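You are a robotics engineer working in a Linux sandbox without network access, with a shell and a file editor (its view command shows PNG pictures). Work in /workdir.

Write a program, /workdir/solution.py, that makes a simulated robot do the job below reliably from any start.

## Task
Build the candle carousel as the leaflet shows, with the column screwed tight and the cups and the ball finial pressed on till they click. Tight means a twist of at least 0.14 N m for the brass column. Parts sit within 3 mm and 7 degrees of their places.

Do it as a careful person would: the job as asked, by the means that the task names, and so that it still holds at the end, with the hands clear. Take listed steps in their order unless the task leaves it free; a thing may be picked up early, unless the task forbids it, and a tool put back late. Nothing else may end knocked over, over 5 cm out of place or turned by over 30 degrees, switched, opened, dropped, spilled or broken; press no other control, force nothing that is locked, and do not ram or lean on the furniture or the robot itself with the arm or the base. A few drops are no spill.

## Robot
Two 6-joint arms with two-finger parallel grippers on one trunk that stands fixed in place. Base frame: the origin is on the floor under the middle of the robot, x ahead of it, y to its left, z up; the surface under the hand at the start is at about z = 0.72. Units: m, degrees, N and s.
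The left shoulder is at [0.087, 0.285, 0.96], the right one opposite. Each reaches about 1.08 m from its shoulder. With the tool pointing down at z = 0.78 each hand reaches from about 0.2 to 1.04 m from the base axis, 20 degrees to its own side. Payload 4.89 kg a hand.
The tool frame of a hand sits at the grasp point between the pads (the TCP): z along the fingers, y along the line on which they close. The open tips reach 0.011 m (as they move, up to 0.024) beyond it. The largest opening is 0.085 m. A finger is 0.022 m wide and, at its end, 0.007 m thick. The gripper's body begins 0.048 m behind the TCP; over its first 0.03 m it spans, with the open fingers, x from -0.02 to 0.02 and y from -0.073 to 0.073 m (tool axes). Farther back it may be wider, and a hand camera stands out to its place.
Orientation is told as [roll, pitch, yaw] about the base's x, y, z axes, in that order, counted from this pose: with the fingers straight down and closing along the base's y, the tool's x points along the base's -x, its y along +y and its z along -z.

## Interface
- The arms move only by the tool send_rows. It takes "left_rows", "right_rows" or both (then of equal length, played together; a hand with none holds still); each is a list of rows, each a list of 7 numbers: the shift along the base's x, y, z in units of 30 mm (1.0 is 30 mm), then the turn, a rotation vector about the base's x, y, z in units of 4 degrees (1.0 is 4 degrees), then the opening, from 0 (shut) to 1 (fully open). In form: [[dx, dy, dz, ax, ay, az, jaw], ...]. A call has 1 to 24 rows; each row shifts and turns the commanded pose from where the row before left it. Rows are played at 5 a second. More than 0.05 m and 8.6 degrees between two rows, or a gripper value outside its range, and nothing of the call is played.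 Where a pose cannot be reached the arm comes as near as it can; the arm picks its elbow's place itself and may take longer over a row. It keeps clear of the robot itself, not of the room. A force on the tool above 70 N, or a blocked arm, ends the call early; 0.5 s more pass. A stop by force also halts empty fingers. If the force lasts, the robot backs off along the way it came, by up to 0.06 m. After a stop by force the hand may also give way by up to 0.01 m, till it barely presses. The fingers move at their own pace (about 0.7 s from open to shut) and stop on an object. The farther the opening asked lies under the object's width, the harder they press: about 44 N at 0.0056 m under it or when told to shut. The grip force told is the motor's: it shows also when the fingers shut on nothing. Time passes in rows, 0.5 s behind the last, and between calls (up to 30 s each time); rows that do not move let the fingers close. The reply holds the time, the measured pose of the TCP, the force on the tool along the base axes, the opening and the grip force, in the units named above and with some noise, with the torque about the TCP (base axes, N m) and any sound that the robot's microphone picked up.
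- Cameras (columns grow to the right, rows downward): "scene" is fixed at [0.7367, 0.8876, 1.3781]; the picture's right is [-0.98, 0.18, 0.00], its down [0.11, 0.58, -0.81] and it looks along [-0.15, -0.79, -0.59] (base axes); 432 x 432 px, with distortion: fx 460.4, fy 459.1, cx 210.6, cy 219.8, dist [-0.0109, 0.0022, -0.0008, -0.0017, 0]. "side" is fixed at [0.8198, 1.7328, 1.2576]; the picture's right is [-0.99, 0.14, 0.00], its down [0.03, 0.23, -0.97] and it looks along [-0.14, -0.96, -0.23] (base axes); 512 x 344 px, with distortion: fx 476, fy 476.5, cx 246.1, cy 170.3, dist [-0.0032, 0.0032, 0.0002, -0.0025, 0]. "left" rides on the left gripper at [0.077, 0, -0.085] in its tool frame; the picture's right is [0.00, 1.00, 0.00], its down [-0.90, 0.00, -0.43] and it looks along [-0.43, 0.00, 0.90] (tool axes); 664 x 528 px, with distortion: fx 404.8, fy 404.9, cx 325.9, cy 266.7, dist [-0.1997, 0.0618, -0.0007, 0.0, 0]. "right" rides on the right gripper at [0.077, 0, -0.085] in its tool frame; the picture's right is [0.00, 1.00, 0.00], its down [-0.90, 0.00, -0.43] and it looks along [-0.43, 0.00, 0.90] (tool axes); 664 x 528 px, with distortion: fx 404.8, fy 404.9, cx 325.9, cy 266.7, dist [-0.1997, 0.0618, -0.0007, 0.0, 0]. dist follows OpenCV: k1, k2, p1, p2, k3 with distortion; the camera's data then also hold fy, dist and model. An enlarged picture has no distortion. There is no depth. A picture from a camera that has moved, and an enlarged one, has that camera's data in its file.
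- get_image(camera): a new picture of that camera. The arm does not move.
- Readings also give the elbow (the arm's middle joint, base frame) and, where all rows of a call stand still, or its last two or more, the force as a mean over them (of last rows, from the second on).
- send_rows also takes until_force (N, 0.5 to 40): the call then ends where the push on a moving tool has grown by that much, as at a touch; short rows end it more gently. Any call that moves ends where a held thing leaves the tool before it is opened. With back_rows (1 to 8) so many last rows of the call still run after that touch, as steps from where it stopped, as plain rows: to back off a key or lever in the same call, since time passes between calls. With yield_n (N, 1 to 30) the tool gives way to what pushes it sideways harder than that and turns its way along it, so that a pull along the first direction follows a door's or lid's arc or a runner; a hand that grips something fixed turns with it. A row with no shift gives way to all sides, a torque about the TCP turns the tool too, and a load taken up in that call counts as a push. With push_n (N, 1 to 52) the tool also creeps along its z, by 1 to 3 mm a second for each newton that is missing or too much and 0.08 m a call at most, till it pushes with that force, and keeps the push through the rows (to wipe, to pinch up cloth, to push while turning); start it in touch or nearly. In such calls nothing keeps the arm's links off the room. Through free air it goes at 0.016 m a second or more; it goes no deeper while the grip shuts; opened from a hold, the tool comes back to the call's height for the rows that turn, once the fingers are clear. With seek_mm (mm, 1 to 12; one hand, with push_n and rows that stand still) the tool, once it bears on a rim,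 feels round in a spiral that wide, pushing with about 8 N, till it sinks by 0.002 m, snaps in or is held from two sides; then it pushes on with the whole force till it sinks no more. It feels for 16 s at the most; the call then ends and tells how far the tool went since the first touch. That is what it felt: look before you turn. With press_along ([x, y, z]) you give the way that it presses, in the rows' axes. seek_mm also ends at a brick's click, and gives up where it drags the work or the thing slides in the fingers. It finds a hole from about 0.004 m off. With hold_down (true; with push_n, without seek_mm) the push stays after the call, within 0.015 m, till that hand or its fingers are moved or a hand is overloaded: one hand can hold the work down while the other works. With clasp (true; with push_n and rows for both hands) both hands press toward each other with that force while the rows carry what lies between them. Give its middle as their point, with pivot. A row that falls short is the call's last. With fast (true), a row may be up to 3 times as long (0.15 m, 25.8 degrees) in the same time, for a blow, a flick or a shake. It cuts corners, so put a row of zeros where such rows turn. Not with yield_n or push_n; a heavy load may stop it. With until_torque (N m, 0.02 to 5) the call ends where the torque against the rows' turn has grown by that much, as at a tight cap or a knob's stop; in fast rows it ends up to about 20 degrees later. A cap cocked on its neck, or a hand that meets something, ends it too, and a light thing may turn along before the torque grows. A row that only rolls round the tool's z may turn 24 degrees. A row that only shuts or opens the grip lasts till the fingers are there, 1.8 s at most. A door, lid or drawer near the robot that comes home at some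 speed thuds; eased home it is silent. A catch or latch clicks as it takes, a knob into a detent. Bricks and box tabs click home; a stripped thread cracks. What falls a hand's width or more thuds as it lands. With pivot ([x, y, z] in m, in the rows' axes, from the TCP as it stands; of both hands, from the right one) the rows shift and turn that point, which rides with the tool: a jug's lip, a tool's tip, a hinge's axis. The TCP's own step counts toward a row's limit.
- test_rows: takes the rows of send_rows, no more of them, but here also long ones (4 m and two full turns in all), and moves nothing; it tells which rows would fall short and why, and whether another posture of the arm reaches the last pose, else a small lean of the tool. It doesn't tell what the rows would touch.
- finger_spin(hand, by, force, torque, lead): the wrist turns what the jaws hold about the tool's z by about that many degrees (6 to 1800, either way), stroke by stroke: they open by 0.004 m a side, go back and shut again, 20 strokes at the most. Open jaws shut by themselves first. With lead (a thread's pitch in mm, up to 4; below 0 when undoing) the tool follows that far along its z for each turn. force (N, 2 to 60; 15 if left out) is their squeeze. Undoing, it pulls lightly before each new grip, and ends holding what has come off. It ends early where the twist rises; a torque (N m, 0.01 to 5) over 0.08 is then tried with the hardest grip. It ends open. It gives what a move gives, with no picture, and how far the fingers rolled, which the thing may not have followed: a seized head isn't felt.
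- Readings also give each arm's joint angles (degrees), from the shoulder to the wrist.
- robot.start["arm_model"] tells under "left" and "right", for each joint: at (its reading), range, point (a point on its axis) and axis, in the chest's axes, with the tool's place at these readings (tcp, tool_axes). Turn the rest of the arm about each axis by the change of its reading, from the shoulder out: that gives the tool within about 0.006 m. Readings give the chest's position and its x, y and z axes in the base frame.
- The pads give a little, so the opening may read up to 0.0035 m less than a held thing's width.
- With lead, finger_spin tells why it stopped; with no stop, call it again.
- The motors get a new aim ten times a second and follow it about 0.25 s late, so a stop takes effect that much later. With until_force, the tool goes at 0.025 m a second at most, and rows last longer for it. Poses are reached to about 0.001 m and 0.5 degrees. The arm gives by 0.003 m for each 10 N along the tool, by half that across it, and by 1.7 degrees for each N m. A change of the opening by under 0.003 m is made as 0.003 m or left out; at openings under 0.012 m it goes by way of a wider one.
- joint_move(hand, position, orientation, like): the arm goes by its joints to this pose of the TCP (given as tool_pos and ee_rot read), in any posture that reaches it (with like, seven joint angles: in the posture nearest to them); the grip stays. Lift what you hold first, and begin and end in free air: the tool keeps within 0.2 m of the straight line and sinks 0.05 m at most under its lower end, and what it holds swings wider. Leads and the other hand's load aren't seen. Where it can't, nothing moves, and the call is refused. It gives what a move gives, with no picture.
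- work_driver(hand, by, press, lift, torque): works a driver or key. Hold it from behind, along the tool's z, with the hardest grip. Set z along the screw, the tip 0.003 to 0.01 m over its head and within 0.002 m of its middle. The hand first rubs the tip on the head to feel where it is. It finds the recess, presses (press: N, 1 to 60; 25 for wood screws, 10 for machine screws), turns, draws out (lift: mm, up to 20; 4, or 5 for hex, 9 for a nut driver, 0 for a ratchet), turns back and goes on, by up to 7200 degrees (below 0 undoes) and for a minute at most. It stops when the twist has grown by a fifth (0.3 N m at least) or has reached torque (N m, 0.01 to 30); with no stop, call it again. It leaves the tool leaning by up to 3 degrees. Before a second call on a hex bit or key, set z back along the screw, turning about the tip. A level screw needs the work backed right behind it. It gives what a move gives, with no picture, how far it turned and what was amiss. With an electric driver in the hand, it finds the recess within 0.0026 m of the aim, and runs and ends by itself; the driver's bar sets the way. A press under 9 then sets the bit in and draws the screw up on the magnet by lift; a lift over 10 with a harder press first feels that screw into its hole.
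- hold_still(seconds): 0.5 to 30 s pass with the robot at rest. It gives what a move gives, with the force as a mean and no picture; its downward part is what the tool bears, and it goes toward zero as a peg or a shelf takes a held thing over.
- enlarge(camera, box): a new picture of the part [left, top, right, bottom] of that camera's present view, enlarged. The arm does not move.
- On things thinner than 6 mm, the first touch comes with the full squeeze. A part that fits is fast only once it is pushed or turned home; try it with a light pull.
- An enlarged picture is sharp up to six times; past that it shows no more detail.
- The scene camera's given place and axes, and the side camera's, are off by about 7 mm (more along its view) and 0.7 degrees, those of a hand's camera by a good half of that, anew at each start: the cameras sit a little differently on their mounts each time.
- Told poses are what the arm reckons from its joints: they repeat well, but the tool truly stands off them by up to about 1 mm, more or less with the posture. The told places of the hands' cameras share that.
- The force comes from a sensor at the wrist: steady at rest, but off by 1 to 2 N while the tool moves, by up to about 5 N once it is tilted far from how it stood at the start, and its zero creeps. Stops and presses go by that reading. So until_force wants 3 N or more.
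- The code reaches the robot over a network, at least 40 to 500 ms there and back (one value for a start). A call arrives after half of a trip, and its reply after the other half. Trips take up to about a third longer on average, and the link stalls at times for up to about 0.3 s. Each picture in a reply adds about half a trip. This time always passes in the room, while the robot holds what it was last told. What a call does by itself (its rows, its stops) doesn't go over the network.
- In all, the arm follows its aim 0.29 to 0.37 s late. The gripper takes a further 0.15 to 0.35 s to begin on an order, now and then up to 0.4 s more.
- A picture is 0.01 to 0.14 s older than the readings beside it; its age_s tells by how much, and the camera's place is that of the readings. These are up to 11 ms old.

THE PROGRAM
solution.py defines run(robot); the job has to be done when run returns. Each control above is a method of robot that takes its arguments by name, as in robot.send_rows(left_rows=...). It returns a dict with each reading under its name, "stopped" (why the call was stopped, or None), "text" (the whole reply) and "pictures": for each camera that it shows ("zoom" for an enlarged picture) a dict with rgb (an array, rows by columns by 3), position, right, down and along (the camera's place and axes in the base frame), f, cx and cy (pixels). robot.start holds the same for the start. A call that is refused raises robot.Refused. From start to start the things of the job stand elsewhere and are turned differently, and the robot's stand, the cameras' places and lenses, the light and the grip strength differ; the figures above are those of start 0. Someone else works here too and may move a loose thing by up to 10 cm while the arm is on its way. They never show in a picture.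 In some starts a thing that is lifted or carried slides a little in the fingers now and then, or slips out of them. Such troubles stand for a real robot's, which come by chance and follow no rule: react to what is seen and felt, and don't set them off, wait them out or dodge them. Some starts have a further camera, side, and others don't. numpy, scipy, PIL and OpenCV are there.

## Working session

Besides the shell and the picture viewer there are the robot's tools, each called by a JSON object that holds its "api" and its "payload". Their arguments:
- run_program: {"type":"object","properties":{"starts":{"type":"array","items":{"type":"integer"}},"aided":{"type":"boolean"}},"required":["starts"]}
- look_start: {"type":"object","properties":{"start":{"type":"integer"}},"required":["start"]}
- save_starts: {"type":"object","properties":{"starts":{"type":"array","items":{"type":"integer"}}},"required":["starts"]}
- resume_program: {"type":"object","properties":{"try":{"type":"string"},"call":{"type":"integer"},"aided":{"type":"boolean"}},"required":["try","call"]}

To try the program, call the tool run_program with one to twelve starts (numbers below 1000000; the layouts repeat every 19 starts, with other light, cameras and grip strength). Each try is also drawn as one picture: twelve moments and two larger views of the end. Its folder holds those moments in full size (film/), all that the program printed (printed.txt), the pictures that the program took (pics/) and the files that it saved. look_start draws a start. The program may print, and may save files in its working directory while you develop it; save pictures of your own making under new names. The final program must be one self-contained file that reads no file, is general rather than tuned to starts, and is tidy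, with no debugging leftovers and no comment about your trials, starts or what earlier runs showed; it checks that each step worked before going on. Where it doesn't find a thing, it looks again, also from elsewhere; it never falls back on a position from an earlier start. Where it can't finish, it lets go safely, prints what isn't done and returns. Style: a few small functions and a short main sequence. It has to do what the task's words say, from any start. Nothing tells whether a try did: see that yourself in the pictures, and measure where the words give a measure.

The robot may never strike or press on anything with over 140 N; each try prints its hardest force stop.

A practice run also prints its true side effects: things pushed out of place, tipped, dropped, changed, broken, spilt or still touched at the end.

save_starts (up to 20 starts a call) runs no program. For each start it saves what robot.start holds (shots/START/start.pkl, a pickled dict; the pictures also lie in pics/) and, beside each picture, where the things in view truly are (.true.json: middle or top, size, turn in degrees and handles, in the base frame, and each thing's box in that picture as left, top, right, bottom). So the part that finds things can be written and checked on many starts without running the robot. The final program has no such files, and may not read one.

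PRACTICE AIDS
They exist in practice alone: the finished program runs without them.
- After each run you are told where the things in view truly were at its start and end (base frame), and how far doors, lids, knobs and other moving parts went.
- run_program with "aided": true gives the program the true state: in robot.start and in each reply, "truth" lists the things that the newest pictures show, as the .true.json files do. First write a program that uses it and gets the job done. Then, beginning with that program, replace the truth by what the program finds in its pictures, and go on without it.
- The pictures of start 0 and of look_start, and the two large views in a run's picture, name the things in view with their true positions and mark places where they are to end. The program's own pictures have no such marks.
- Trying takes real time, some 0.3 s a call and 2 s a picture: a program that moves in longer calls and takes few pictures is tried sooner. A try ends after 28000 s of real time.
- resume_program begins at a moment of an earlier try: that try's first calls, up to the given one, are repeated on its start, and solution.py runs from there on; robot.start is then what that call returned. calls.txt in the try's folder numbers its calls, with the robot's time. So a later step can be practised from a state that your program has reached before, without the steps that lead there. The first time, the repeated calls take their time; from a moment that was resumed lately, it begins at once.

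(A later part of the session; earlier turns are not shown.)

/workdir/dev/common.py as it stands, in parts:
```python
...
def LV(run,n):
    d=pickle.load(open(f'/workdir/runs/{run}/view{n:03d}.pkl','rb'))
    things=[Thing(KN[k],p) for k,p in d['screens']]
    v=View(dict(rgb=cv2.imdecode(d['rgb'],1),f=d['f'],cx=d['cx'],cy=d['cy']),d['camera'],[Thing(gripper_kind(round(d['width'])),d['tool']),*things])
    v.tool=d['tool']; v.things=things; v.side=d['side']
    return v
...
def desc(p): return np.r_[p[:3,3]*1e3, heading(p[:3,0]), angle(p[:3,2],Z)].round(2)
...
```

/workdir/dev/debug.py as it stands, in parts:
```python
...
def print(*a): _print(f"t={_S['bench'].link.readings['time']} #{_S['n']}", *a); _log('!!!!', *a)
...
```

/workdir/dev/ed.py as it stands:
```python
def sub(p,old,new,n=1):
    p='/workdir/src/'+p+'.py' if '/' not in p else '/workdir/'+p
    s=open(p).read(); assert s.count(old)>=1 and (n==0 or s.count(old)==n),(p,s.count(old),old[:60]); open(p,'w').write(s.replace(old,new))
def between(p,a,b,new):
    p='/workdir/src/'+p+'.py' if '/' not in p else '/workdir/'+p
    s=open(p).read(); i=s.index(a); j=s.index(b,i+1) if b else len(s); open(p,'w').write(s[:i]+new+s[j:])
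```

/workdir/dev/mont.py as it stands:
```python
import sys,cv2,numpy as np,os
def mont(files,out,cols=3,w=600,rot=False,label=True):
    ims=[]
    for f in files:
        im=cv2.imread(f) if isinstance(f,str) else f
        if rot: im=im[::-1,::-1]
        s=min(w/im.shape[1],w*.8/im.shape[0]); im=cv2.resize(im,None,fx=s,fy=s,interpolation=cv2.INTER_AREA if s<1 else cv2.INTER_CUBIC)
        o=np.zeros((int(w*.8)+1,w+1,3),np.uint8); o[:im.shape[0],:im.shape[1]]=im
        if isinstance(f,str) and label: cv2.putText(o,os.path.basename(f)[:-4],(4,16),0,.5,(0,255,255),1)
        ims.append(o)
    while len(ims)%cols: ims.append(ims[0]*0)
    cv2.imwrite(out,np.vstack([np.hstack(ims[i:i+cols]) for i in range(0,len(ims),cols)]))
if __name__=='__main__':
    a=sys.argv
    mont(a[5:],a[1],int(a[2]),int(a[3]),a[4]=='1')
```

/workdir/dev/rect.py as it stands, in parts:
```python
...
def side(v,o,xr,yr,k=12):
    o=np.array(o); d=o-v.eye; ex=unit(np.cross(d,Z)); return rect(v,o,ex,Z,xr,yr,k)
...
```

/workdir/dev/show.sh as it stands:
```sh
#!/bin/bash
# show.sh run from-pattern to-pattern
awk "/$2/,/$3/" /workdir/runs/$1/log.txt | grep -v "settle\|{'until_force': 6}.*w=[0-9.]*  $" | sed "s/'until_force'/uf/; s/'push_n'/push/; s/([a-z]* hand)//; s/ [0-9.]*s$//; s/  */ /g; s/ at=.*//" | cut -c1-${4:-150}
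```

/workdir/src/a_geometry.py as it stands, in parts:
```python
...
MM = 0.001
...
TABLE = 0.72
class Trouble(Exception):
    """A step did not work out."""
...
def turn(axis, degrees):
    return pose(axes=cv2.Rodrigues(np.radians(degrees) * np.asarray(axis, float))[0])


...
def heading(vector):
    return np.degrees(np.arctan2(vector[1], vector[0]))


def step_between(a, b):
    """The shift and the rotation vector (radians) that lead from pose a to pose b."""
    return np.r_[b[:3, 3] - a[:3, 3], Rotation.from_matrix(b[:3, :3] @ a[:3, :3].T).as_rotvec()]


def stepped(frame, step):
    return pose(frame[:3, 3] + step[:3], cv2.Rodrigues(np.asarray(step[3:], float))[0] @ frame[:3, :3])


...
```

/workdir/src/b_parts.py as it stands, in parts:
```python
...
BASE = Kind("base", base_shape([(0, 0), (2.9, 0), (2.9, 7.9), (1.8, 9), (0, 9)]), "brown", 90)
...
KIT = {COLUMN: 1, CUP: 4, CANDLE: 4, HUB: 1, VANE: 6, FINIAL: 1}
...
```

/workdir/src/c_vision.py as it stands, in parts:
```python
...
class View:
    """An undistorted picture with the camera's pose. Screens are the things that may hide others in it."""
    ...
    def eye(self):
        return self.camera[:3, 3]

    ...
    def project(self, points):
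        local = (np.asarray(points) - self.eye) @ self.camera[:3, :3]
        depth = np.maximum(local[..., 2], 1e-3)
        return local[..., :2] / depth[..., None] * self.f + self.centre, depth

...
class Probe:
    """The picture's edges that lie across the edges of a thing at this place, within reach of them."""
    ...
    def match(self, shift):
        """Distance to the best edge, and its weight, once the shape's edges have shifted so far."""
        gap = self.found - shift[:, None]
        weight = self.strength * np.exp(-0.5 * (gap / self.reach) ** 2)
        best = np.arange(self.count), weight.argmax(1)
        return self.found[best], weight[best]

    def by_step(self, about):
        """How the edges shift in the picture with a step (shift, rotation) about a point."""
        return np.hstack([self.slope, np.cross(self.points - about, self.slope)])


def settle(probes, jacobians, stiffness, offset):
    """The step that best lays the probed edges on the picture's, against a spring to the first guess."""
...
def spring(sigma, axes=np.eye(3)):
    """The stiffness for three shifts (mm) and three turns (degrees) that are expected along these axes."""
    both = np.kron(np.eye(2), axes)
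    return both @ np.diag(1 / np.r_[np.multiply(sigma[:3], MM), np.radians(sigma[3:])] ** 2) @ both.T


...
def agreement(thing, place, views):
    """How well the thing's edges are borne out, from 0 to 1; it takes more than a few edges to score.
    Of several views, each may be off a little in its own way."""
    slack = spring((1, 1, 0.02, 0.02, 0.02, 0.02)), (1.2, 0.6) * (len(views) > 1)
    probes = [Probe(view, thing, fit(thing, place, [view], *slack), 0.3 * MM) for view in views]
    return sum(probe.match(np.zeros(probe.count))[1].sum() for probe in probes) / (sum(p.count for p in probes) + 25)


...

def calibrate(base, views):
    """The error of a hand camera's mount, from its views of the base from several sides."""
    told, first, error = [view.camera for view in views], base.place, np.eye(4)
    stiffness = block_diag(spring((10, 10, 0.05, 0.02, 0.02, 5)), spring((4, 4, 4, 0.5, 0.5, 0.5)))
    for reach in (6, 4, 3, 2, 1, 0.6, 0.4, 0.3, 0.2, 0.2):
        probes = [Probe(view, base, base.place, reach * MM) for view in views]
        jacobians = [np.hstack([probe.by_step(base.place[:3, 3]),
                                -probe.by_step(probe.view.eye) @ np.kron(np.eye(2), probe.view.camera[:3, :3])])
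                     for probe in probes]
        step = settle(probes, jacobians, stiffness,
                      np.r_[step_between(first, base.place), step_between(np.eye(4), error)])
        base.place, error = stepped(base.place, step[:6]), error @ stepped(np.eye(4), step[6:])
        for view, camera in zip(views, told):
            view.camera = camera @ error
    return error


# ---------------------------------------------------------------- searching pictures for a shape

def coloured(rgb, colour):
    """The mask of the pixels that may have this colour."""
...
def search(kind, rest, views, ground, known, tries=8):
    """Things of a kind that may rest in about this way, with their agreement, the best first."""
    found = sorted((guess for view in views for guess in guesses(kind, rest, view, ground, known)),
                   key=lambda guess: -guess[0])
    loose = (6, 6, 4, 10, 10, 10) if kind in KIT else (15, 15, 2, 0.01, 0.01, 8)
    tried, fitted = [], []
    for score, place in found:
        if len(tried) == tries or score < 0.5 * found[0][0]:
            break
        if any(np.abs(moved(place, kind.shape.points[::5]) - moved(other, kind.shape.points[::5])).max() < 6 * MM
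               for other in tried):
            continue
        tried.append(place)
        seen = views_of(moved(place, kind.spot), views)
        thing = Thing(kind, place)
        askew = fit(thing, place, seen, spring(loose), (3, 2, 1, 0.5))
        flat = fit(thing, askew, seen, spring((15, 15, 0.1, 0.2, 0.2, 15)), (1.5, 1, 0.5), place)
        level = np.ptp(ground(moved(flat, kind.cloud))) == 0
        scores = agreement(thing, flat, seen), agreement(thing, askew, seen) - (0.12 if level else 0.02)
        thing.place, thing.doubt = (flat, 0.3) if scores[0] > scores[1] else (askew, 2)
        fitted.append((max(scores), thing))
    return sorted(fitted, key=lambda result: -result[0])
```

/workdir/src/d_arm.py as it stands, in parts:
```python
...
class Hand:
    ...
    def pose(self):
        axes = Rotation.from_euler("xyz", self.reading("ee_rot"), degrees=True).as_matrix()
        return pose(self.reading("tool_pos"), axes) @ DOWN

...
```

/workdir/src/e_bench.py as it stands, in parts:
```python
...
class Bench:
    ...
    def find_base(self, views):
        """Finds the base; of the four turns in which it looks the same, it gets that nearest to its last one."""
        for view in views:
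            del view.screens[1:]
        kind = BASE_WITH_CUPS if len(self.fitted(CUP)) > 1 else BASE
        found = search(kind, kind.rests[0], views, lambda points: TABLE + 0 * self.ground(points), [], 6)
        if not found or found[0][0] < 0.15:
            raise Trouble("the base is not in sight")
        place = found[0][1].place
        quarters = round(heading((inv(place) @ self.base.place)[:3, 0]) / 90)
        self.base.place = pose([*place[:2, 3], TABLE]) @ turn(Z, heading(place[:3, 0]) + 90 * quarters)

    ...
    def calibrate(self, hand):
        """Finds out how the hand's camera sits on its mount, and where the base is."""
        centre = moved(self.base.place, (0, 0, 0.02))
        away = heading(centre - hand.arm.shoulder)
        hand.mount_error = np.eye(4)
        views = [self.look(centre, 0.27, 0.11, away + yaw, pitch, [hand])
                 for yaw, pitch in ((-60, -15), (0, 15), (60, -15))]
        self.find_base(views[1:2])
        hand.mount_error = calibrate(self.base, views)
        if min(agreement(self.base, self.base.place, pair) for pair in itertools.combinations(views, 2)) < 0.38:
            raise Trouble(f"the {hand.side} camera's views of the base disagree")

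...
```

```bash
cd /workdir && dev/show.sh 018_start2 "==" "== fast cup" 200 | head -40; grep -n -B12 -A12 "missed the cup" runs/018_start2/log.txt | cut -c1-220
```

```text
== column call 25 t=49.5 cpu=41
 pick column cost 5 left at [765.65 199.85 745.99] part tilt 0 doubt 0.3 tool tilt 0 hold tilt 0 lean 0 cpu=41
 v12 column a=0.59 d=[0.46 0.28 0.01] r=[-0.08 0.01 0.35]
 v13 column a=0.63 d=[0.74 0.2 0.11] r=[-0.19 0.01 0.01]
 v14 base a=0.46 d=[0.18 0.01 0. ] r=[-0. -0. 0.]
 #36 t=98.5 {uf: 6} p=[0.5735, -0.0779, 0.8823] F=[-0.1, -0.2, -2.4] Tz=0.0 w=0.0173 row 6 : touch
 inserted, left [0.06 0.25 4.57] calls 2
 v15 column a=0.60 d=[-0.4 0.03 -0.04] r=[-0.07 0.01 0.03]
== fast column call 39 t=101.3 cpu=43
 v16 column a=0.57 d=[-0.53 0.44 0. ] r=[-0.01 0. 0. ]
 #46 t=118.4 {push: 12, 'until_torque': 0.1} p=[0.5727, -0.0779, 0.8808] F=[-3.2, 1.4, 10.7] Tz=0.03 w=0.0177 
 #53 t=132.0 {push: 12, 'until_torque': 0.1} p=[0.5729, -0.078, 0.8796] F=[-1.6, 2.0, 12.3] Tz=0.03 w=0.0177 
 #60 t=145.3 {push: 12, 'until_torque': 0.1} p=[0.5724, -0.0781, 0.8798] F=[-1.1, 2.1, 12.6] Tz=0.03 w=0.0173 
 #67 t=158.6 {push: 12, 'until_torque': 0.1} p=[0.5724, -0.0777, 0.8796] F=[-1.6, -0.3, 12.0] Tz=0.02 w=0.0177 
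 #74 t=171.9 {push: 12, 'until_torque': 0.1} p=[0.5721, -0.0783, 0.8794] F=[-0.6, 0.3, 0.5] Tz=-0.2 w=0.0173 row 13 : the torque grew by the amount asked
 #78 t=179.2 {uf: 5} p=[0.5727, -0.0775, 0.8601] F=[0.1, 0.1, 1.7] Tz=0.0 w=0.0304 row 6 : touch
 #80 t=181.7 {push: 20} p=[0.5725, -0.0776, 0.8599] F=[-2.4, 2.0, 12.6] Tz=0.27 w=0.0184 
== cup call 85 t=187.6 cpu=43
 pick cup cost 12 left at [710.27 113.43 742.95] part tilt 0 doubt 0.3 tool tilt 0 hold tilt 0 lean 0 cpu=47
 v17 cup a=0.68 d=[0.33 0.3 0.13] r=[-0.16 -0.15 0.1 ]
!!!! Trouble: the fingers missed the cup.
 v23 base a=0.42 d=[ 1.03 1.47 -0. ] r=[ 0. -0. -0.35]
 v24 base a=0.54 d=[-0.93 -2.34 0. ] r=[ 0. -0. 0.17]
 v23 cup a=0.03 d=[ 0.21 0.45 -0.03] r=[-0. -0. -0.01]
 v24 cup a=0.03 d=[-0.37 -0.06 -0.02] r=[ 0.04 -0.26 0. ]
 v23 cup a=0.04 d=[ 1.18 0.05 -0.05] r=[-0.04 0.2 -0. ]
 v24 cup a=0.03 d=[0.66 0.59 0.03] r=[ 0.04 -0.04 0. ]
 v23 cup a=0.01 d=[ 0.19 0.43 -0.02] r=[-0.09 0.05 -0. ]
 v24 cup a=0.04 d=[-1.51 1.68 -3.58] r=[ 2.84 -4.37 0.03]
 v23 cup a=0.02 d=[ 0.5 0.7 -0.03] r=[-0.17 0.16 0. ]
 v24 cup a=0.06 d=[-1.3 -0.52 -0.06] r=[-0.03 -0.28 0.01]
 v23 hub a=0.07 d=[-1.05 -0.09 0.05] r=[-0.06 -0.14 -0.54]
 v24 hub a=0.07 d=[-0.54 -1.33 -0.07] r=[ 0.31 -0. 0.2 ]
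 v23 finial a=0.13 d=[ 2.19 -2.13 2.22] r=[-1.49 1.15 -0.03]
 v24 finial a=0.11 d=[ 0.42 -2.24 -3.99] r=[ 1.4 -2.65 0.03]
 v18 candle a=0.00 d=[0. 0. 0.] r=[0. 0. 0.]
 v19 candle a=0.53 d=[-1.03 1.86 -0. ] r=[-0.01 -0.02 0.01]
 v20 candle a=0.00 d=[0. 0. 0.] r=[0. 0. 0.]
 v18 candle a=0.14 d=[-2.79 -0.41 0. ] r=[-0. 0.01 0.01]
 v19 candle a=0.50 d=[-1.18 1.86 -0. ] r=[ 0.03 -0.03 -0. ]
63-    #60 t=145.3 {'push_n': 12, 'until_torque': 0.1} p=[0.5724, -0.0781, 0.8798] F=[-1.1, 2.1, 12.6] Tz=0.03 w=0.0173  
64-    #65 t=153.2 {'until_force': 6} p=[0.5721, -0.0776, 0.8805] F=[-0.1, -0.3, -0.4] Tz=0.0 w=0.0304  
65-    #67 t=158.6 {'push_n': 12, 'until_torque': 0.1} p=[0.5724, -0.0777, 0.8796] F=[-1.6, -0.3, 12.0] Tz=0.02 w=0.0177  
66-    #72 t=166.6 {'until_force': 6} p=[0.5722, -0.0778, 0.8816] F=[-0.2, -0.4, 0.2] Tz=-0.01 w=0.0304  
67-    #74 t=171.9 {'push_n': 12, 'until_torque': 0.1} p=[0.5721, -0.0783, 0.8794] F=[-0.6, 0.3, 0.5] Tz=-0.2 w=0.0173  row 13 (left hand): the torque grew by the amount asked
68-    #77 t=177.4 {'until_force': 6} p=[0.5724, -0.0774, 0.8721] F=[0.5, -0.4, 0.3] Tz=0.0 w=0.0304  
69-    #78 t=179.2 {'until_force': 5} p=[0.5727, -0.0775, 0.8601] F=[0.1, 0.1, 1.7] Tz=0.0 w=0.0304  row 6 (left hand): touch
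70-    #80 t=181.7 {'push_n': 20} p=[0.5725, -0.0776, 0.8599] F=[-2.4, 2.0, 12.6] Tz=0.27 w=0.0184  
71-== cup call 85 t=187.6 cpu=43
72-  pick cup cost 12 left at [710.27 113.43 742.95] part tilt 0 doubt 0.3 tool tilt 0 hold tilt 0 lean 0 cpu=47
73-   v17 cup a=0.68 d=[0.33 0.3  0.13] r=[-0.16 -0.15  0.1 ] at=[710.64 113.7  728.08] 0.1s
74-    #89 t=198.7 {'until_force': 6} p=[0.7105, 0.114, 0.7681] F=[0.3, -0.1, 1.0] Tz=0.01 w=0.0279  
75:!!!! Trouble: the fingers missed the cup.
76-   v23 base a=0.42 d=[ 1.03  1.47 -0.  ] r=[ 0.   -0.   -0.35] at=[574.16 -75.71 720.  ] 0.8s
77-   v24 base a=0.54 d=[-0.93 -2.34  0.  ] r=[ 0.   -0.    0.17] at=[573.23 -78.06 720.  ] 0.0s
78-   v23 cup a=0.03 d=[ 0.21  0.45 -0.03] r=[-0.   -0.   -0.01] at=[ 579.4  -133.86  741.27] 1.1s
79-   v24 cup a=0.03 d=[-0.37 -0.06 -0.02] r=[ 0.04 -0.26  0.  ] at=[ 578.89 -134.36  741.28] 1.1s
80-   v23 cup a=0.04 d=[ 1.18  0.05 -0.05] r=[-0.04  0.2  -0.  ] at=[518.1  -83.98 741.25] 1.1s
81-   v24 cup a=0.03 d=[0.66 0.59 0.03] r=[ 0.04 -0.04  0.  ] at=[517.65 -83.42 741.32] 1.1s
82-   v23 cup a=0.01 d=[ 0.19  0.43 -0.02] r=[-0.09  0.05 -0.  ] at=[629.66 -71.69 741.29] 1.1s
83-   v24 cup a=0.04 d=[-1.51  1.68 -3.58] r=[ 2.84 -4.37  0.03] at=[629.11 -69.67 737.79] 1.1s
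84-   v23 cup a=0.02 d=[ 0.5   0.7  -0.03] r=[-0.17  0.16  0.  ] at=[567.73 -21.15 741.27] 1.1s
85-   v24 cup a=0.06 d=[-1.3  -0.52 -0.06] r=[-0.03 -0.28  0.01] at=[566.04 -22.33 741.24] 1.2s
86-   v23 hub a=0.07 d=[-1.05 -0.09  0.05] r=[-0.06 -0.14 -0.54] at=[572.19 -78.14 875.05] 1.1s
87-   v24 hub a=0.07 d=[-0.54 -1.33 -0.07] r=[ 0.31 -0.    0.2 ] at=[572.68 -79.33 874.93] 1.1s
```

```bash
cd /workdir && grep -n "stock\|^       " runs/018_start2/log.txt | head -45 | cut -c1-150; sed -n 86,93p runs/018_start2/calls.txt | cut -c1-330; grep -n "!!!!\|  pick" runs/018_start2/log.txt | cut -c1-200
```

```text
27:stock: missing {} base [572.52 -78.14 720.  ] fitted 0 cpu 41
28:       candle [756.43 -20.65 771.  ] tilt 0 0.3
29:       candle [796.03  18.85 771.  ] tilt 0 0.3
30:       candle [835.74  58.55 770.99] tilt 0 0.3
31:       candle [875.57  98.28 770.99] tilt 0 0.3
32:       vane [ 338.66 -263.4   755.37] tilt 3 0.3
33:       vane [ 382.27 -219.28  755.37] tilt 3 0.3
34:       vane [ 424.65 -175.4   755.38] tilt 3 0.3
35:       vane [ 460.09 -298.64  755.38] tilt 3 0.3
36:       column [765.65 199.85 745.99] tilt 0 0.3
37:       cup [786.61 107.64 742.93] tilt 0 0.3
38:       cup [710.27 113.43 742.95] tilt 0 0.3
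39:       cup [580.68  97.17 734.98] tilt 0 0.3
40:       cup [830.19 210.85 734.96] tilt 0 0.3
41:       hub [464.98  -4.46 738.1 ] tilt 0 0.3
42:       vane [ 503.76 -237.42  733.88] tilt 31 2
43:       vane [ 336.09 -360.38  726.92] tilt 38 2
44:       finial [709.92 -54.18 731.  ] tilt 82 0.3
116:stock: missing {} base [573.23 -78.06 720.  ] fitted 1 cpu 91
117:       candle [758.29 -18.8  771.  ] tilt 0 0.3
118:       candle [797.73  20.81 771.  ] tilt 0 0.3
119:       candle [835.49  58.71 771.  ] tilt 0 0.3
120:       candle [875.26  98.35 771.  ] tilt 0 0.3
121:       vane [ 338.32 -263.61  755.38] tilt 3 0.3
122:       vane [ 381.8  -219.67  755.38] tilt 3 0.3
123:       vane [ 425.21 -175.8   755.37] tilt 3 0.3
124:       vane [ 463.92 -297.34  755.36] tilt 3 0.3
125:       cup [737.97 165.42 743.08] tilt 0 0.3
126:       cup [787.62 109.03 743.06] tilt 0 0.3
127:       cup [581.21  97.82 735.08] tilt 0 0.3
128:       cup [830.81 212.5  735.07] tilt 0 0.3
129:       hub [466.17  -4.58 737.97] tilt 0 0.3
130:       vane [ 335.96 -360.51  726.29] tilt 37 2
131:       vane [ 504.66 -237.41  730.65] tilt 30 2
132:       finial [762.24 -28.77 738.99] tilt 82 0.3
366:stock: missing {} base [572.92 -78.05 720.  ] fitted 16 cpu 249
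367:       finial [712.39 -53.87 730.97] tilt 82 0.3
434:stock: missing {} base [573.05 -78.3  720.  ] fitted 16 cpu 330
435:       finial [711.14 -51.95 731.03] tilt 82 0.3
490:stock: missing {} base [572.75 -78.29 720.  ] fitted 16 cpu 406
491:       finial [711.7 -52.9 731. ] tilt 82 0.3
546:stock: missing {} base [573.12 -78.2  720.  ] fitted 16 cpu 481
547:       finial [712.27 -52.53 731.01] tilt 82 0.3
603:stock: missing {} base [573.08 -78.56 720.  ] fitted 16 cpu 554
604:       finial [711.57 -53.91 730.98] tilt 82 0.3
86 194.5 s send_rows
87 194.7 s enlarge
88 196.1 s send_rows
89 198.7 s send_rows
90 200.2 s send_rows
91 201.4 s send_rows
92 202.9 s send_rows
93 206.5 s send_rows
47:  pick column cost 5 left at [765.65 199.85 745.99] part tilt 0 doubt 0.3 tool tilt 0 hold tilt 0 lean 0 cpu=41
72:  pick cup cost 12 left at [710.27 113.43 742.95] part tilt 0 doubt 0.3 tool tilt 0 hold tilt 0 lean 0 cpu=47
75:!!!! Trouble: the fingers missed the cup.
134:  pick cup cost 14 right at [581.21  97.82 735.08] part tilt 0 doubt 0.3 tool tilt 0 hold tilt 0 lean 0 cpu=100
150:  pick cup cost 17 right at [737.97 165.42 743.08] part tilt 0 doubt 0.3 tool tilt 10 hold tilt 10 lean 0 cpu=110
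166:  pick cup cost 18 right at [787.62 109.03 743.06] part tilt 0 doubt 0.3 tool tilt 10 hold tilt 10 lean 0 cpu=118
180:  pick cup cost 25 left at [830.81 212.5  735.07] part tilt 0 doubt 0.3 tool tilt 0 hold tilt 0 lean 0 cpu=124
195:  pick candle cost 8 left at [758.29 -18.8  771.  ] part tilt 0 doubt 0.3 tool tilt 0 hold tilt 0 lean 0 cpu=127
205:  pick candle cost 8 left at [797.73  20.81 771.  ] part tilt 0 doubt 0.3 tool tilt 0 hold tilt 0 lean 0 cpu=128
215:  pick candle cost 10 left at [835.49  58.71 771.  ] part tilt 0 doubt 0.3 tool tilt 0 hold tilt 0 lean 0 cpu=130
225:  pick candle cost 11 left at [875.26  98.35 771.  ] part tilt 0 doubt 0.3 tool tilt 0 hold tilt 0 lean 0 cpu=132
235:  pick hub cost 18 left at [466.17  -4.58 737.97] part tilt 0 doubt 0.3 tool tilt 0 hold tilt 0 lean 0 cpu=157
245:  pick vane cost 36 left at [ 425.21 -175.8   755.37] part tilt 3 doubt 0.3 tool tilt 3 hold tilt 0 lean 0 cpu=159
255:  pick vane cost 52 left at [ 504.66 -237.41  730.65] part tilt 30 doubt 2 tool tilt 20 hold tilt 0 lean 10 cpu=161
265:  pick vane cost 43 left at [ 381.8  -219.67  755.38] part tilt 3 doubt 0.3 tool tilt 3 hold tilt 0 lean 0 cpu=165
275:  pick vane cost 41 left at [ 338.32 -263.61  755.38] part tilt 3 doubt 0.3 tool tilt 3 hold tilt 0 lean 0 cpu=167
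285:  pick vane cost 46 left at [ 463.92 -297.34  755.36] part tilt 3 doubt 0.3 tool tilt 3 hold tilt 0 lean 0 cpu=171
295:  pick vane cost 75 left at [ 335.96 -360.51  726.29] part tilt 37 doubt 2 tool tilt 21 hold tilt 0 lean 20 cpu=175
309:!!!! insert vane calls 11
312:!!!! Trouble: there is no way to grip the finial.
369:!!!! Trouble: there is no way to grip the finial.
437:!!!! Trouble: there is no way to grip the finial.
493:!!!! Trouble: there is no way to grip the finial.
549:!!!! Trouble: there is no way to grip the finial.
606:!!!! Trouble: there is no way to grip the finial.
673:!!!! Trouble: there is no way to grip the finial.
674:!!!! Not done: 1 x finial.
```

```bash
cd /workdir && grep -n "stock\|^       " runs/018_start19/log.txt | head -22 | cut -c1-150;  grep -n "!!!!\|  pick" runs/018_start19/log.txt | cut -c1-200; cat > /tmp/a.py <<'E'
exec(open('/workdir/dev/common.py').read())
mont([LV('018_start19',n).rgb[...,::-1] for n in (4,5,6,7,8,9,10,11,12)]+[LV('018_start2',n).rgb[...,::-1] for n in (19,20,21)],'v/a.jpg',4,400)
E
python /tmp/a.py
```

```text
28:stock: missing {'candle': 2} base [649.94  71.11 720.04] fitted 0 cpu 48
29:       candle [820.52 111.18 771.  ] tilt 0 0.3
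30:       candle [927.31 241.95 771.  ] tilt 0 0.3
31:       vane [ 408.91 -120.33  755.37] tilt 3 0.3
32:       vane [452.57 -76.35 755.37] tilt 3 0.3
33:       vane [496.81 -32.54 755.37] tilt 3 0.3
34:       vane [ 488.38 -199.38  755.39] tilt 3 0.3
35:       column [808.48 333.29 746.  ] tilt 0 0.3
36:       cup [838.39 242.35 743.05] tilt 0 0.3
37:       cup [777.23 298.73 743.06] tilt 0 0.3
38:       cup [801.76 199.86 743.03] tilt 0 0.3
39:       cup [917.07 338.5  735.05] tilt 0 0.3
40:       hub [689.08 254.25 748.15] tilt 3 2
41:       vane [ 382.43 -185.36  726.3 ] tilt 34 0.3
42:       vane [598.45 -71.   728.62] tilt 37 2
43:       finial [580.37 181.57 731.01] tilt 82 0.3
196:stock: missing {} base [647.75  71.7  720.  ] fitted 7 cpu 116
197:       candle [856.05 152.96 771.  ] tilt 0 0.3
198:       candle [891.96 196.27 771.  ] tilt 0 0.3
199:       vane [ 408.42 -120.66  755.38] tilt 3 0.3
200:       vane [452.1  -76.79 755.37] tilt 3 0.3
201:       vane [495.79 -32.84 755.36] tilt 3 0.3
1:!!!! Trouble: the left camera's views of the base disagree.
44:!!!! missing {'candle': 2}
47:  pick column cost 14 left at [808.48 333.29 746.  ] part tilt 0 doubt 0.3 tool tilt 0 hold tilt 0 lean 0 cpu=49
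72:  pick cup cost 12 left at [777.23 298.73 743.06] part tilt 0 doubt 0.3 tool tilt 0 hold tilt 0 lean 0 cpu=53
87:  pick cup cost 14 left at [801.76 199.86 743.03] part tilt 0 doubt 0.3 tool tilt 0 hold tilt 0 lean 0 cpu=60
102:  pick cup cost 12 left at [838.39 242.35 743.05] part tilt 0 doubt 0.3 tool tilt 0 hold tilt 0 lean 0 cpu=64
117:  pick cup cost 14 left at [917.07 338.5  735.05] part tilt 0 doubt 0.3 tool tilt 0 hold tilt 0 lean 0 cpu=68
133:  pick candle cost 8 left at [820.52 111.18 771.  ] part tilt 0 doubt 0.3 tool tilt 0 hold tilt 0 lean 0 cpu=71
144:  pick candle cost 10 left at [927.31 241.95 771.  ] part tilt 0 doubt 0.3 tool tilt 0 hold tilt 0 lean 0 cpu=72
154:!!!! Trouble: no loose candle is in sight.
208:  pick candle cost 10 left at [856.05 152.96 771.  ] part tilt 0 doubt 0.3 tool tilt 0 hold tilt 0 lean 0 cpu=117
218:  pick candle cost 10 left at [891.96 196.27 771.  ] part tilt 0 doubt 0.3 tool tilt 0 hold tilt 0 lean 0 cpu=118
228:  pick finial cost 99 left at [578.36 180.79 730.99] part tilt 82 doubt 0.3 tool tilt 52 hold tilt 30 lean 0 cpu=127
233:  pick hub cost 15 left at [687.49 253.48 746.01] part tilt 0 doubt 0.3 tool tilt 0 hold tilt 0 lean 0 cpu=130
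243:  pick vane cost 38 left at [495.79 -32.84 755.36] part tilt 3 doubt 0.3 tool tilt 13 hold tilt 10 lean 0 cpu=132
253:  pick vane cost 39 left at [ 408.42 -120.66  755.38] part tilt 3 doubt 0.3 tool tilt 13 hold tilt 10 lean 0 cpu=150
263:  pick vane cost 42 left at [452.1  -76.79 755.37] part tilt 3 doubt 0.3 tool tilt 13 hold tilt 10 lean 0 cpu=170
273:  pick vane cost 44 left at [ 487.83 -199.39  755.38] part tilt 3 doubt 0.3 tool tilt 3 hold tilt 0 lean 0 cpu=186
283:  pick vane cost 71 left at [ 382.01 -185.89  726.35] part tilt 34 doubt 0.3 tool tilt 25 hold tilt 0 lean 10 cpu=203
293:!!!! Trouble: there is no way to grip the vane.
361:!!!! Trouble: there is no way to grip the vane.
418:!!!! Trouble: there is no way to grip the vane.
475:!!!! Trouble: there is no way to grip the vane.
533:!!!! Trouble: there is no way to grip the vane.
601:!!!! Trouble: there is no way to grip the vane.
658:!!!! Trouble: there is no way to grip the vane.
659:!!!! Not done: 1 x vane, 1 x finial.
```

View /workdir/v/a.jpg

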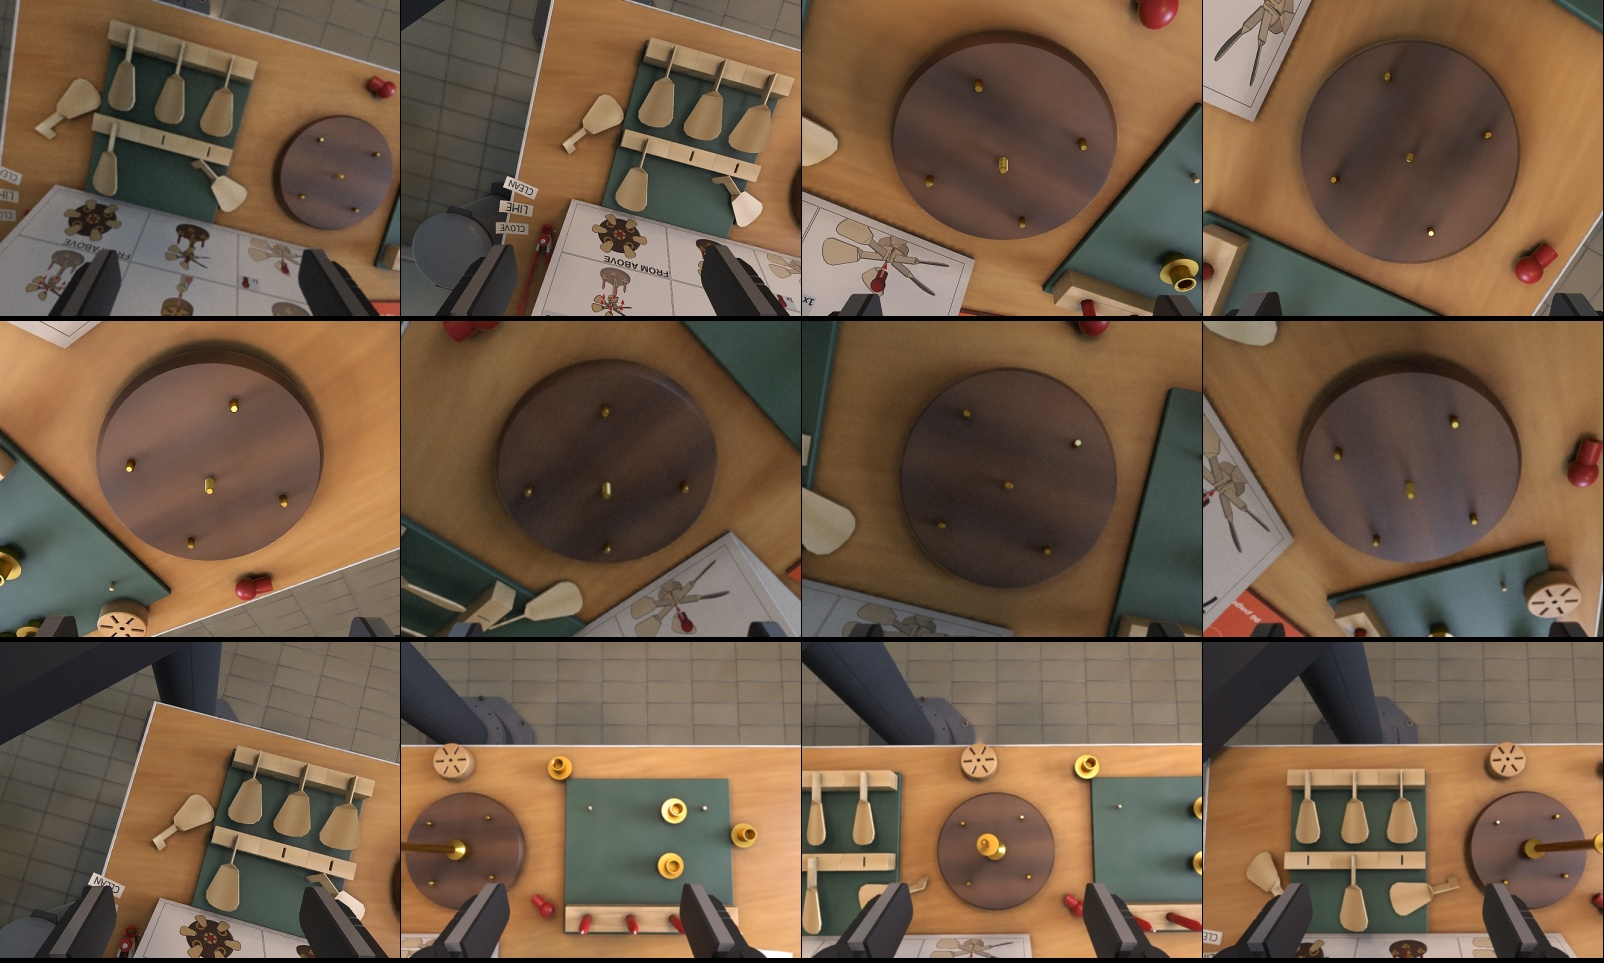

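```bash
cd /workdir && for r in 018_start23 018_start24 018_start25 018_start27 018_start3; do echo $r; cat runs/$r/printed.txt | cut -c1-170 | head -14; grep -n -B3 "left the tool" runs/$r/log.txt | grep -v "!!!!" | cut -c1-260; done; grep -l "left the tool" runs/0*/log.txt
```

```text
018_start23
t=251.6 #119 heard {'heard': 'thud'}
t=251.6 #119 Trouble: the left arm was stopped on its way: stopped in row 6 (left hand): the held thing left the tool; the commanded pose is now the measured one.
t=496.4 #247 Trouble: there is no way to grip the candle.
t=748.0 #343 Trouble: the left arm was stopped on its way: stopped in row 5 (left hand): the held thing left the tool; the commanded pose is now the measured one.
t=789.5 #361 missing {'vane': 1}
t=882.8 #391 Trouble: there is no way to grip the vane.
t=936.6 #410 missing {'vane': 1}
t=1000.8 #426 Trouble: no loose vane is in sight.
t=1034.3 #442 Trouble: there is no way to grip the vane.
t=1103.4 #460 missing {'vane': 1}
t=1103.4 #460 Trouble: no loose vane is in sight.
t=1174.0 #478 missing {'vane': 1}
t=1174.0 #478 Trouble: no loose vane is in sight.
t=1244.5 #496 missing {'vane': 1}
88-  pick cup cost 13 left at [902.64 466.22 735.01] part tilt 0 doubt 0.3 tool tilt 0 hold tilt 0 lean 0 cpu=53
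89-   v22 cup a=0.58 d=[-0.22 -0.65  0.36] r=[-0.08 -0.35  0.08] at=[902.51 465.56 720.37] 0.1s
90-    #116 t=246.3 {'until_force': 6} p=[0.9017, 0.4651, 0.7604] F=[0.2, 0.0, -0.3] Tz=0.0 w=0.0266  
91:    #119 t=251.6 {} p=[0.8539, 0.4544, 0.9897] F=[-0.7, -0.1, -0.6] Tz=-0.02 w=0.0 {'heard': 'thud'} row 6 (left hand): the held thing left the tool
--
323-  pick vane cost 38 left at [443.34 -86.49 755.39] part tilt 3 doubt 0.3 tool tilt 13 hold tilt 10 lean 0 cpu=238
324-   v82 vane a=0.61 d=[ 0.05 -0.22 -0.04] r=[0.22 0.13 0.01] at=[395.11 -38.49 752.14] 0.0s
325-    #340 t=743.4 {'until_force': 6} p=[0.4106, -0.0542, 0.7804] F=[0.2, -0.9, -0.4] Tz=-0.04 w=0.0141  
326:    #343 t=748.0 {} p=[0.3778, -0.0244, 0.9423] F=[0.6, -1.4, -0.5] Tz=-0.04 w=0.0  row 5 (left hand): the held thing left the tool
018_start24
t=239.2 #97 heard {'heard': 'thud'}
t=239.2 #97 Trouble: the left arm was stopped on its way: stopped in row 9 (left hand): the held thing left the tool; the commanded pose is now the measured one.
t=240.9 #98 heard {'heard': 'thud, thud, thud'}
t=283.9 #115 missing {'cup': 1}
t=437.5 #177 Trouble: the left arm was stopped on its way: stopped in row 3 (left hand): the held thing left the tool; the commanded pose is now the measured one.
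t=479.4 #194 missing {'cup': 1}
t=561.7 #220 Trouble: no loose cup is in sight.
t=608.1 #238 missing {'cup': 1}
t=608.1 #238 Trouble: no loose cup is in sight.
t=684.5 #256 missing {'cup': 1}
t=684.5 #256 Trouble: no loose cup is in sight.
t=751.9 #273 missing {'cup': 1}
t=751.9 #273 Trouble: no loose cup is in sight.
t=825.3 #290 missing {'cup': 1}
73-  pick cup cost 11 left at [816.65  70.63 742.99] part tilt 0 doubt 0.3 tool tilt 0 hold tilt 0 lean 0 cpu=54
74-   v17 cup a=0.69 d=[ 0.37 -0.54  0.07] r=[ 0.07 -0.13  0.12] at=[817.05  70.12 728.06] 0.1s
75-    #94 t=232.8 {'until_force': 6} p=[0.8169, 0.0705, 0.7679] F=[-1.2, -0.2, 0.7] Tz=-0.03 w=0.0279  
76:    #97 t=239.2 {} p=[0.6882, 0.0056, 0.9803] F=[-0.4, 0.4, 0.4] Tz=-0.02 w=0.0 {'heard': 'thud'} row 9 (left hand): the held thing left the tool
--
170-  pick cup cost 53 left at [845.35 230.21 736.31] part tilt 65 doubt 0.3 tool tilt 35 hold tilt 30 lean 0 cpu=123
171-   v35 cup a=0.54 d=[ 0.28  0.51 -0.14] r=[1.45 1.06 0.61] at=[853.67 220.01 729.4 ] 0.1s
172-    #175 t=434.0 {'until_force': 6} p=[0.8326, 0.2467, 0.7563] F=[-0.8, -0.7, 0.4] Tz=0.08 w=0.0269  
173:    #177 t=437.5 {} p=[0.8328, 0.2469, 0.7912] F=[-1.2, -1.0, -0.4] Tz=0.11 w=0.0  row 3 (left hand): the held thing left the tool
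018_start25
t=701.0 #384 The carousel is built.
018_start27
t=737.5 #395 The carousel is built.
018_start3
t=903.2 #398 The carousel is built.
runs/016_start2/log.txt
runs/016_start3/log.txt
runs/018_start23/log.txt
runs/018_start24/log.txt
```

```bash
cd /workdir && cat > dev/griperr.py <<'E'
import sys,re,numpy as np
np.set_printoptions(precision=2,suppress=True)
for r in sys.argv[1:]:
    L=open(r+'/log.txt').read().split('\n'); out={}
    for i,l in enumerate(L):
        m=re.match(r'  pick (\w+) cost \d+ (\w+) .*part tilt (\d+).*',l)
        if m and m[1] in('cup','candle','column') and int(m[3])<3:
            vs=[x for x in L[i+1:i+6] if x.startswith('   v')]
            if len(vs)>1 and m[1] in vs[1]:
                d=np.array(re.search(r'd=\[(.*?)\]',vs[1])[1].split(),float); out.setdefault(m[2],[]).append(d)
    print(r[5:],*[f"{k} n={len(v)} {np.median(v,0)} sd{np.std(v,0)}" for k,v in out.items()])
E
python dev/griperr.py runs/01[568]_start*
```

```text
015_start1
015_start2
015_start3
016_start1 left n=9 [-0.64 -0.19 -0.08] sd[0.22 0.11 0.44]
016_start2 left n=2 [-0.77 -0.21  0.06] sd[0.17 0.39 0.09]
016_start3 left n=2 [0.71 0.55 0.09] sd[0.67 0.2  0.01]
018_start19 left n=9 [ 0.04 -0.41 -0.04] sd[0.73 0.1  0.3 ]
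018_start2 left n=6 [-0.39 -0.2  -0.03] sd[0.5  0.21 0.09] right n=3 [ 0.31 -0.73  0.15] sd[0.71 0.1  0.29]
018_start23 left n=9 [-0.03  0.26 -0.04] sd[0.44 0.38 2.67]
018_start24 left n=3 [0.44 0.34 0.25] sd[0.67 0.08 0.18]
018_start25 left n=9 [-0.43  0.15 -0.05] sd[0.34 0.12 0.44]
018_start26
018_start27 left n=9 [-0.12  0.31 -0.05] sd[0.51 0.25 0.12]
018_start3 left n=9 [-0.12  0.39  0.  ] sd[0.38 0.19 2.34]
```

```bash
cd /workdir && cat > /tmp/e.py <<'E'
from ed import *
between('c_vision','def calibrate(base','# ---------------------------------------------------------------- searching','''def calibrate(base, views):
    """The error of a hand camera's mount, from its views of the base from several sides.
    Each view's pose may also be off a little in its own way."""
    told, first, state = [view.camera for view in views], base.place, np.zeros(6 * (len(views) + 2))
    stiffness = block_diag(spring((10, 10, 0.05, 0.02, 0.02, 5)), spring((4, 4, 8, 0.5, 0.5, 0.5)),
                           *[spring((0.4, 0.4, 0.4, 0.05, 0.05, 0.05))] * len(views))
    for reach in (8, 6, 4, 3, 2, 1, 0.6, 0.4, 0.3, 0.2):
        probes = [Probe(view, base, base.place, reach * MM) for view in views]
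        by_camera = [-probe.by_step(probe.view.eye) @ np.kron(np.eye(2), probe.view.camera[:3, :3]) for probe in probes]
        jacobians = [np.hstack([probe.by_step(base.place[:3, 3]), by, np.kron(which, by)])
                     for probe, by, which in zip(probes, by_camera, np.eye(len(views)))]
        state += settle(probes, jacobians, stiffness, state)
        step, error, *own_errors = state.reshape(-1, 6)
        base.place = stepped(first, step)
        for view, camera, own in zip(views, told, own_errors):
            view.camera = camera @ stepped(np.eye(4), error + own)
    return stepped(np.eye(4), error)


''')
sub('c_vision','''    loose = (6, 6, 4, 10, 10, 10) if kind in KIT else (15, 15, 2, 0.01, 0.01, 8)
''','''    loose, reach = ((6, 6, 4, 10, 10, 10), 3) if kind in KIT else ((15, 15, 15, 0.01, 0.01, 8), 8)
''')
sub('c_vision','spring(loose), (3, 2, 1, 0.5))','spring(loose), np.geomspace(reach, 0.5, reach + 1))')
between('e_bench','        found = search(kind, kind.rests[0], views, lambda','        quarters','''        found = [find for view in views
                 for find in search(kind, kind.rests[0], [view], lambda points: TABLE + 0 * self.ground(points), [], 3)]
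        score, base = max(found, key=lambda find: find[0], default=(0, None))
        if score < 0.21:
            raise Trouble("the base is not in sight")
        place = base.place
''')
sub('e_bench',"if min(agreement(self.base, self.base.place, pair) for pair in itertools.combinations(views, 2)) < 0.38:","if min(agreement(self.base, self.base.place, [view]) for view in views) < 0.3:")
E
PYTHONPATH=dev python /tmp/e.py; cat > dev/tc.py <<'E'
exec(open('/workdir/dev/common.py').read())
import time
def ground(p): return TABLE+0*p[:,0]
for R in sys.argv[1:]:
    t=time.process_time()
    vs=[LV(R,n) for n in range(1,6)]
    for v in vs: del v.screens[1:]
    f=sorted([x for v in vs for x in search(BASE,BASE.rests[0],[v],ground,[],3)],key=lambda x:-x[0])
    false=[s for s,th in f if norm(th.place[:2,3]-f[0][1].place[:2,3])>.03]
    print(R,'sweep %.2f false %.2f'%(f[0][0],max(false,default=0)),desc(f[0][1].place)[:4],'%.0fs'%(time.process_time()-t))
    for n0 in (6,9):
        vs=[LV(R,n) for n in range(n0,n0+3)]
        if len({v.side for v in vs})>1: continue
        for v in vs: del v.screens[1:]
        s,b=search(BASE,BASE.rests[0],vs[1:2],ground,[],3)[0]
        b.place=pose([*b.place[:2,3],TABLE])@turn(Z,heading(b.place[:3,0]))
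        told=[v.camera for v in vs]
        e=calibrate(b,vs); st=step_between(np.eye(4),e)
        own=[norm(v.project(b.spot)[0]-View.project(type('V',(),dict(eye=(c@e)[:3,3],camera=c@e,f=v.f,centre=v.centre))(),b.spot)[0])*.27/v.f*1e3 for v,c in zip(vs,told)]
        print('    ',vs[0].side[0],'%.2f'%s,(st[:3]*1e3).round(1),np.degrees(st[3:]).round(2),desc(b.place)[[0,1,3]].round(1),np.round([agreement(b,b.place,[v]) for v in vs],2),np.round(own,1))
E
(OMP_NUM_THREADS=1 python dev/tc.py 018_start26 018_start19 018_start2 016_start2 015_start2 018_start23 > /tmp/o1 &  OMP_NUM_THREADS=1 python dev/tc.py 014_start1 015_start1 016_start1 018_start24 018_start25 018_start27 018_start3 > /tmp/o2; wait; cat /tmp/o1 /tmp/o2)
```

```text
018_start26 sweep 0.40 false 0.17 [538.14 -34.5  737.66  43.15] 5s
     r 0.28 [ 2.6 -0.8 16.8] [ 0.17 -0.16 -0.18] [540.2 -33.6  43.2] [0.51 0.4  0.5 ] [0.1 0.2 0.1]
     r 0.41 [ 0.2  0.4 16.2] [-0.18 -0.19 -0.08] [541.5 -37.8  43.2] [0.   0.53 0.43] [0.  0.1 0.1]
018_start19 sweep 0.54 false 0.19 [652.35  74.05 720.02  45.86] 5s
     r 0.37 [-1.6  0.1  4.9] [ 0.3  -0.22 -0.13] [650.   70.9  45.7] [0.58 0.49 0.58] [0.2 0.2 0.1]
     l 0.31 [-3.4 -2.9  0. ] [ 0.01 -0.05  0.25] [649.4  71.9  45.7] [0.41 0.34 0.5 ] [0.3 0.3 0.1]
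018_start2 sweep 0.43 false 0.15 [568.67 -83.52 714.91  45.17] 5s
     r 0.38 [ 6.3  0.4 -5.3] [ 0.09  0.18 -0.14] [574.1 -77.4  45.2] [0.54 0.5  0.55] [0.3 0.1 0.3]
     l 0.33 [3.  0.9 4.1] [ 0.33  0.08 -0.06] [572.6 -78.   45. ] [0.49 0.44 0.55] [0.2 0.1 0.2]
016_start2 sweep 0.43 false 0.16 [569.21 -83.83 715.04  45.15] 5s
     r 0.39 [ 6.9  0.8 -5.3] [ 0.09  0.17 -0.13] [573.9 -77.2  45.2] [0.54 0.5  0.56] [0.1 0.2 0.2]
     l 0.32 [3.1 0.9 4.2] [ 0.35  0.08 -0.09] [572.8 -78.1  45. ] [0.49 0.44 0.55] [0.1 0.2 0.1]
015_start2 sweep 0.42 false 0.17 [569.   -83.9  715.03  45.15] 5s
     r 0.38 [ 6.5  0.9 -5.3] [ 0.1   0.17 -0.13] [574.3 -77.2  45.2] [0.54 0.5  0.55] [0.3 0.5 0.2]
     r 0.43 [-0.1 -0.1 -6.2] [-0.04  0.05  0.06] [568.6 -83.1  45.1] [0.46 0.56 0.54] [0.2 0.3 0.4]
018_start23 sweep 0.51 false 0.21 [682.87 130.11 720.04  43.03] 5s
     r 0.42 [ 1.7  1.5 -0.2] [-0.03 -0.23 -0.17] [680.8 131.5  42.8] [0.56 0.47 0.56] [0.1 0.3 0.3]
     l 0.28 [-1.2 -3.5  1.6] [0.03 0.03 0.23] [680.1 131.1  42.8] [0.49 0.39 0.55] [0.1 0.3 0.2]
014_start1 sweep 0.46 false 0.18 [708.46  55.43 723.47  48.93] 5s
     r 0.38 [0.  4.1 3.6] [-0.04 -0.   -0.08] [711.1  52.8  49.1] [0.56 0.5  0.58] [0.1 0.2 0.3]
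     l 0.25 [-1.7 -1.  -6.2] [ 0.05 -0.36 -0.21] [709.8  52.5  49.4] [0.45 0.37 0.5 ] [0.  0.2 0.1]
015_start1 sweep 0.46 false 0.18 [708.51  55.71 723.87  49.02] 5s
     r 0.38 [-0.   4.1  3.8] [-0.03  0.02 -0.07] [711.   52.8  49.1] [0.56 0.5  0.59] [0.2 0.1 0.2]
     l 0.25 [-1.8 -0.9 -6.1] [ 0.06 -0.39 -0.19] [709.8  52.3  49.3] [0.45 0.37 0.51] [0.1 0.  0.1]
016_start1 sweep 0.46 false 0.18 [708.32  55.47 723.67  49.03] 5s
     r 0.44 [0.1 4.2 3.6] [-0.04 -0.04 -0.08] [711.1  52.6  49. ] [0.56 0.56 0.59] [0.3 0.2 0. ]
     l 0.25 [-1.8 -1.  -6.3] [ 0.04 -0.39 -0.19] [709.8  52.4  49.3] [0.45 0.37 0.51] [0.1 0.1 0.1]
018_start24 sweep 0.46 false 0.17 [683.04 -97.87 719.94  38.33] 6s
     r 0.36 [ 0.9  1.8 -2.6] [-0.04  0.17  0.03] [686.6 -96.2  38.3] [0.54 0.47 0.55] [0.1 0.2 0.1]
     l 0.37 [-3.7  0.2 -3.4] [ 0.17 -0.27 -0.15] [686.5 -96.2  38.4] [0.5  0.5  0.55] [0.1 0.2 0.1]
018_start25 sweep 0.40 false 0.18 [618.22 -84.39 716.06  50.81] 6s
     r 0.32 [ 2.5  4.  -3. ] [ 0.11 -0.04 -0.1 ] [622.7 -84.2  50.8] [0.51 0.44 0.52] [0.2 0.2 0.2]
     l 0.35 [-2.1  3.6  0.2] [-0.03  0.17  0.27] [621.9 -83.5  50.8] [0.46 0.4  0.51] [0.  0.2 0.2]
018_start27 sweep 0.48 false 0.22 [ 662.07 -101.94  727.95   44.01] 5s
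     r 0.36 [4.  0.4 8.1] [-0.3   0.06  0.11] [ 669.2 -101.9   43.9] [0.58 0.49 0.57] [0.2 0.2 0. ]
     l 0.32 [ 5.3  3.2 -6.5] [ 0.45  0.19 -0.03] [ 669.1 -101.    44. ] [0.43 0.44 0.49] [0.2 0.3 0.1]
018_start3 sweep 0.45 false 0.17 [ 644.47 -150.11  712.38   44.79] 5s
     r 0.38 [ 1.2  1.7 -7.8] [ 0.16 -0.11 -0.11] [ 643.5 -148.6   44.8] [0.57 0.5  0.56] [0.1 0.1 0.1]
     l 0.29 [-2.5  6.5 -7.4] [-0.17 -0.19 -0.14] [ 642.7 -147.9   44.8] [0.49 0.41 0.56] [0.2 0.2 0.2]
```

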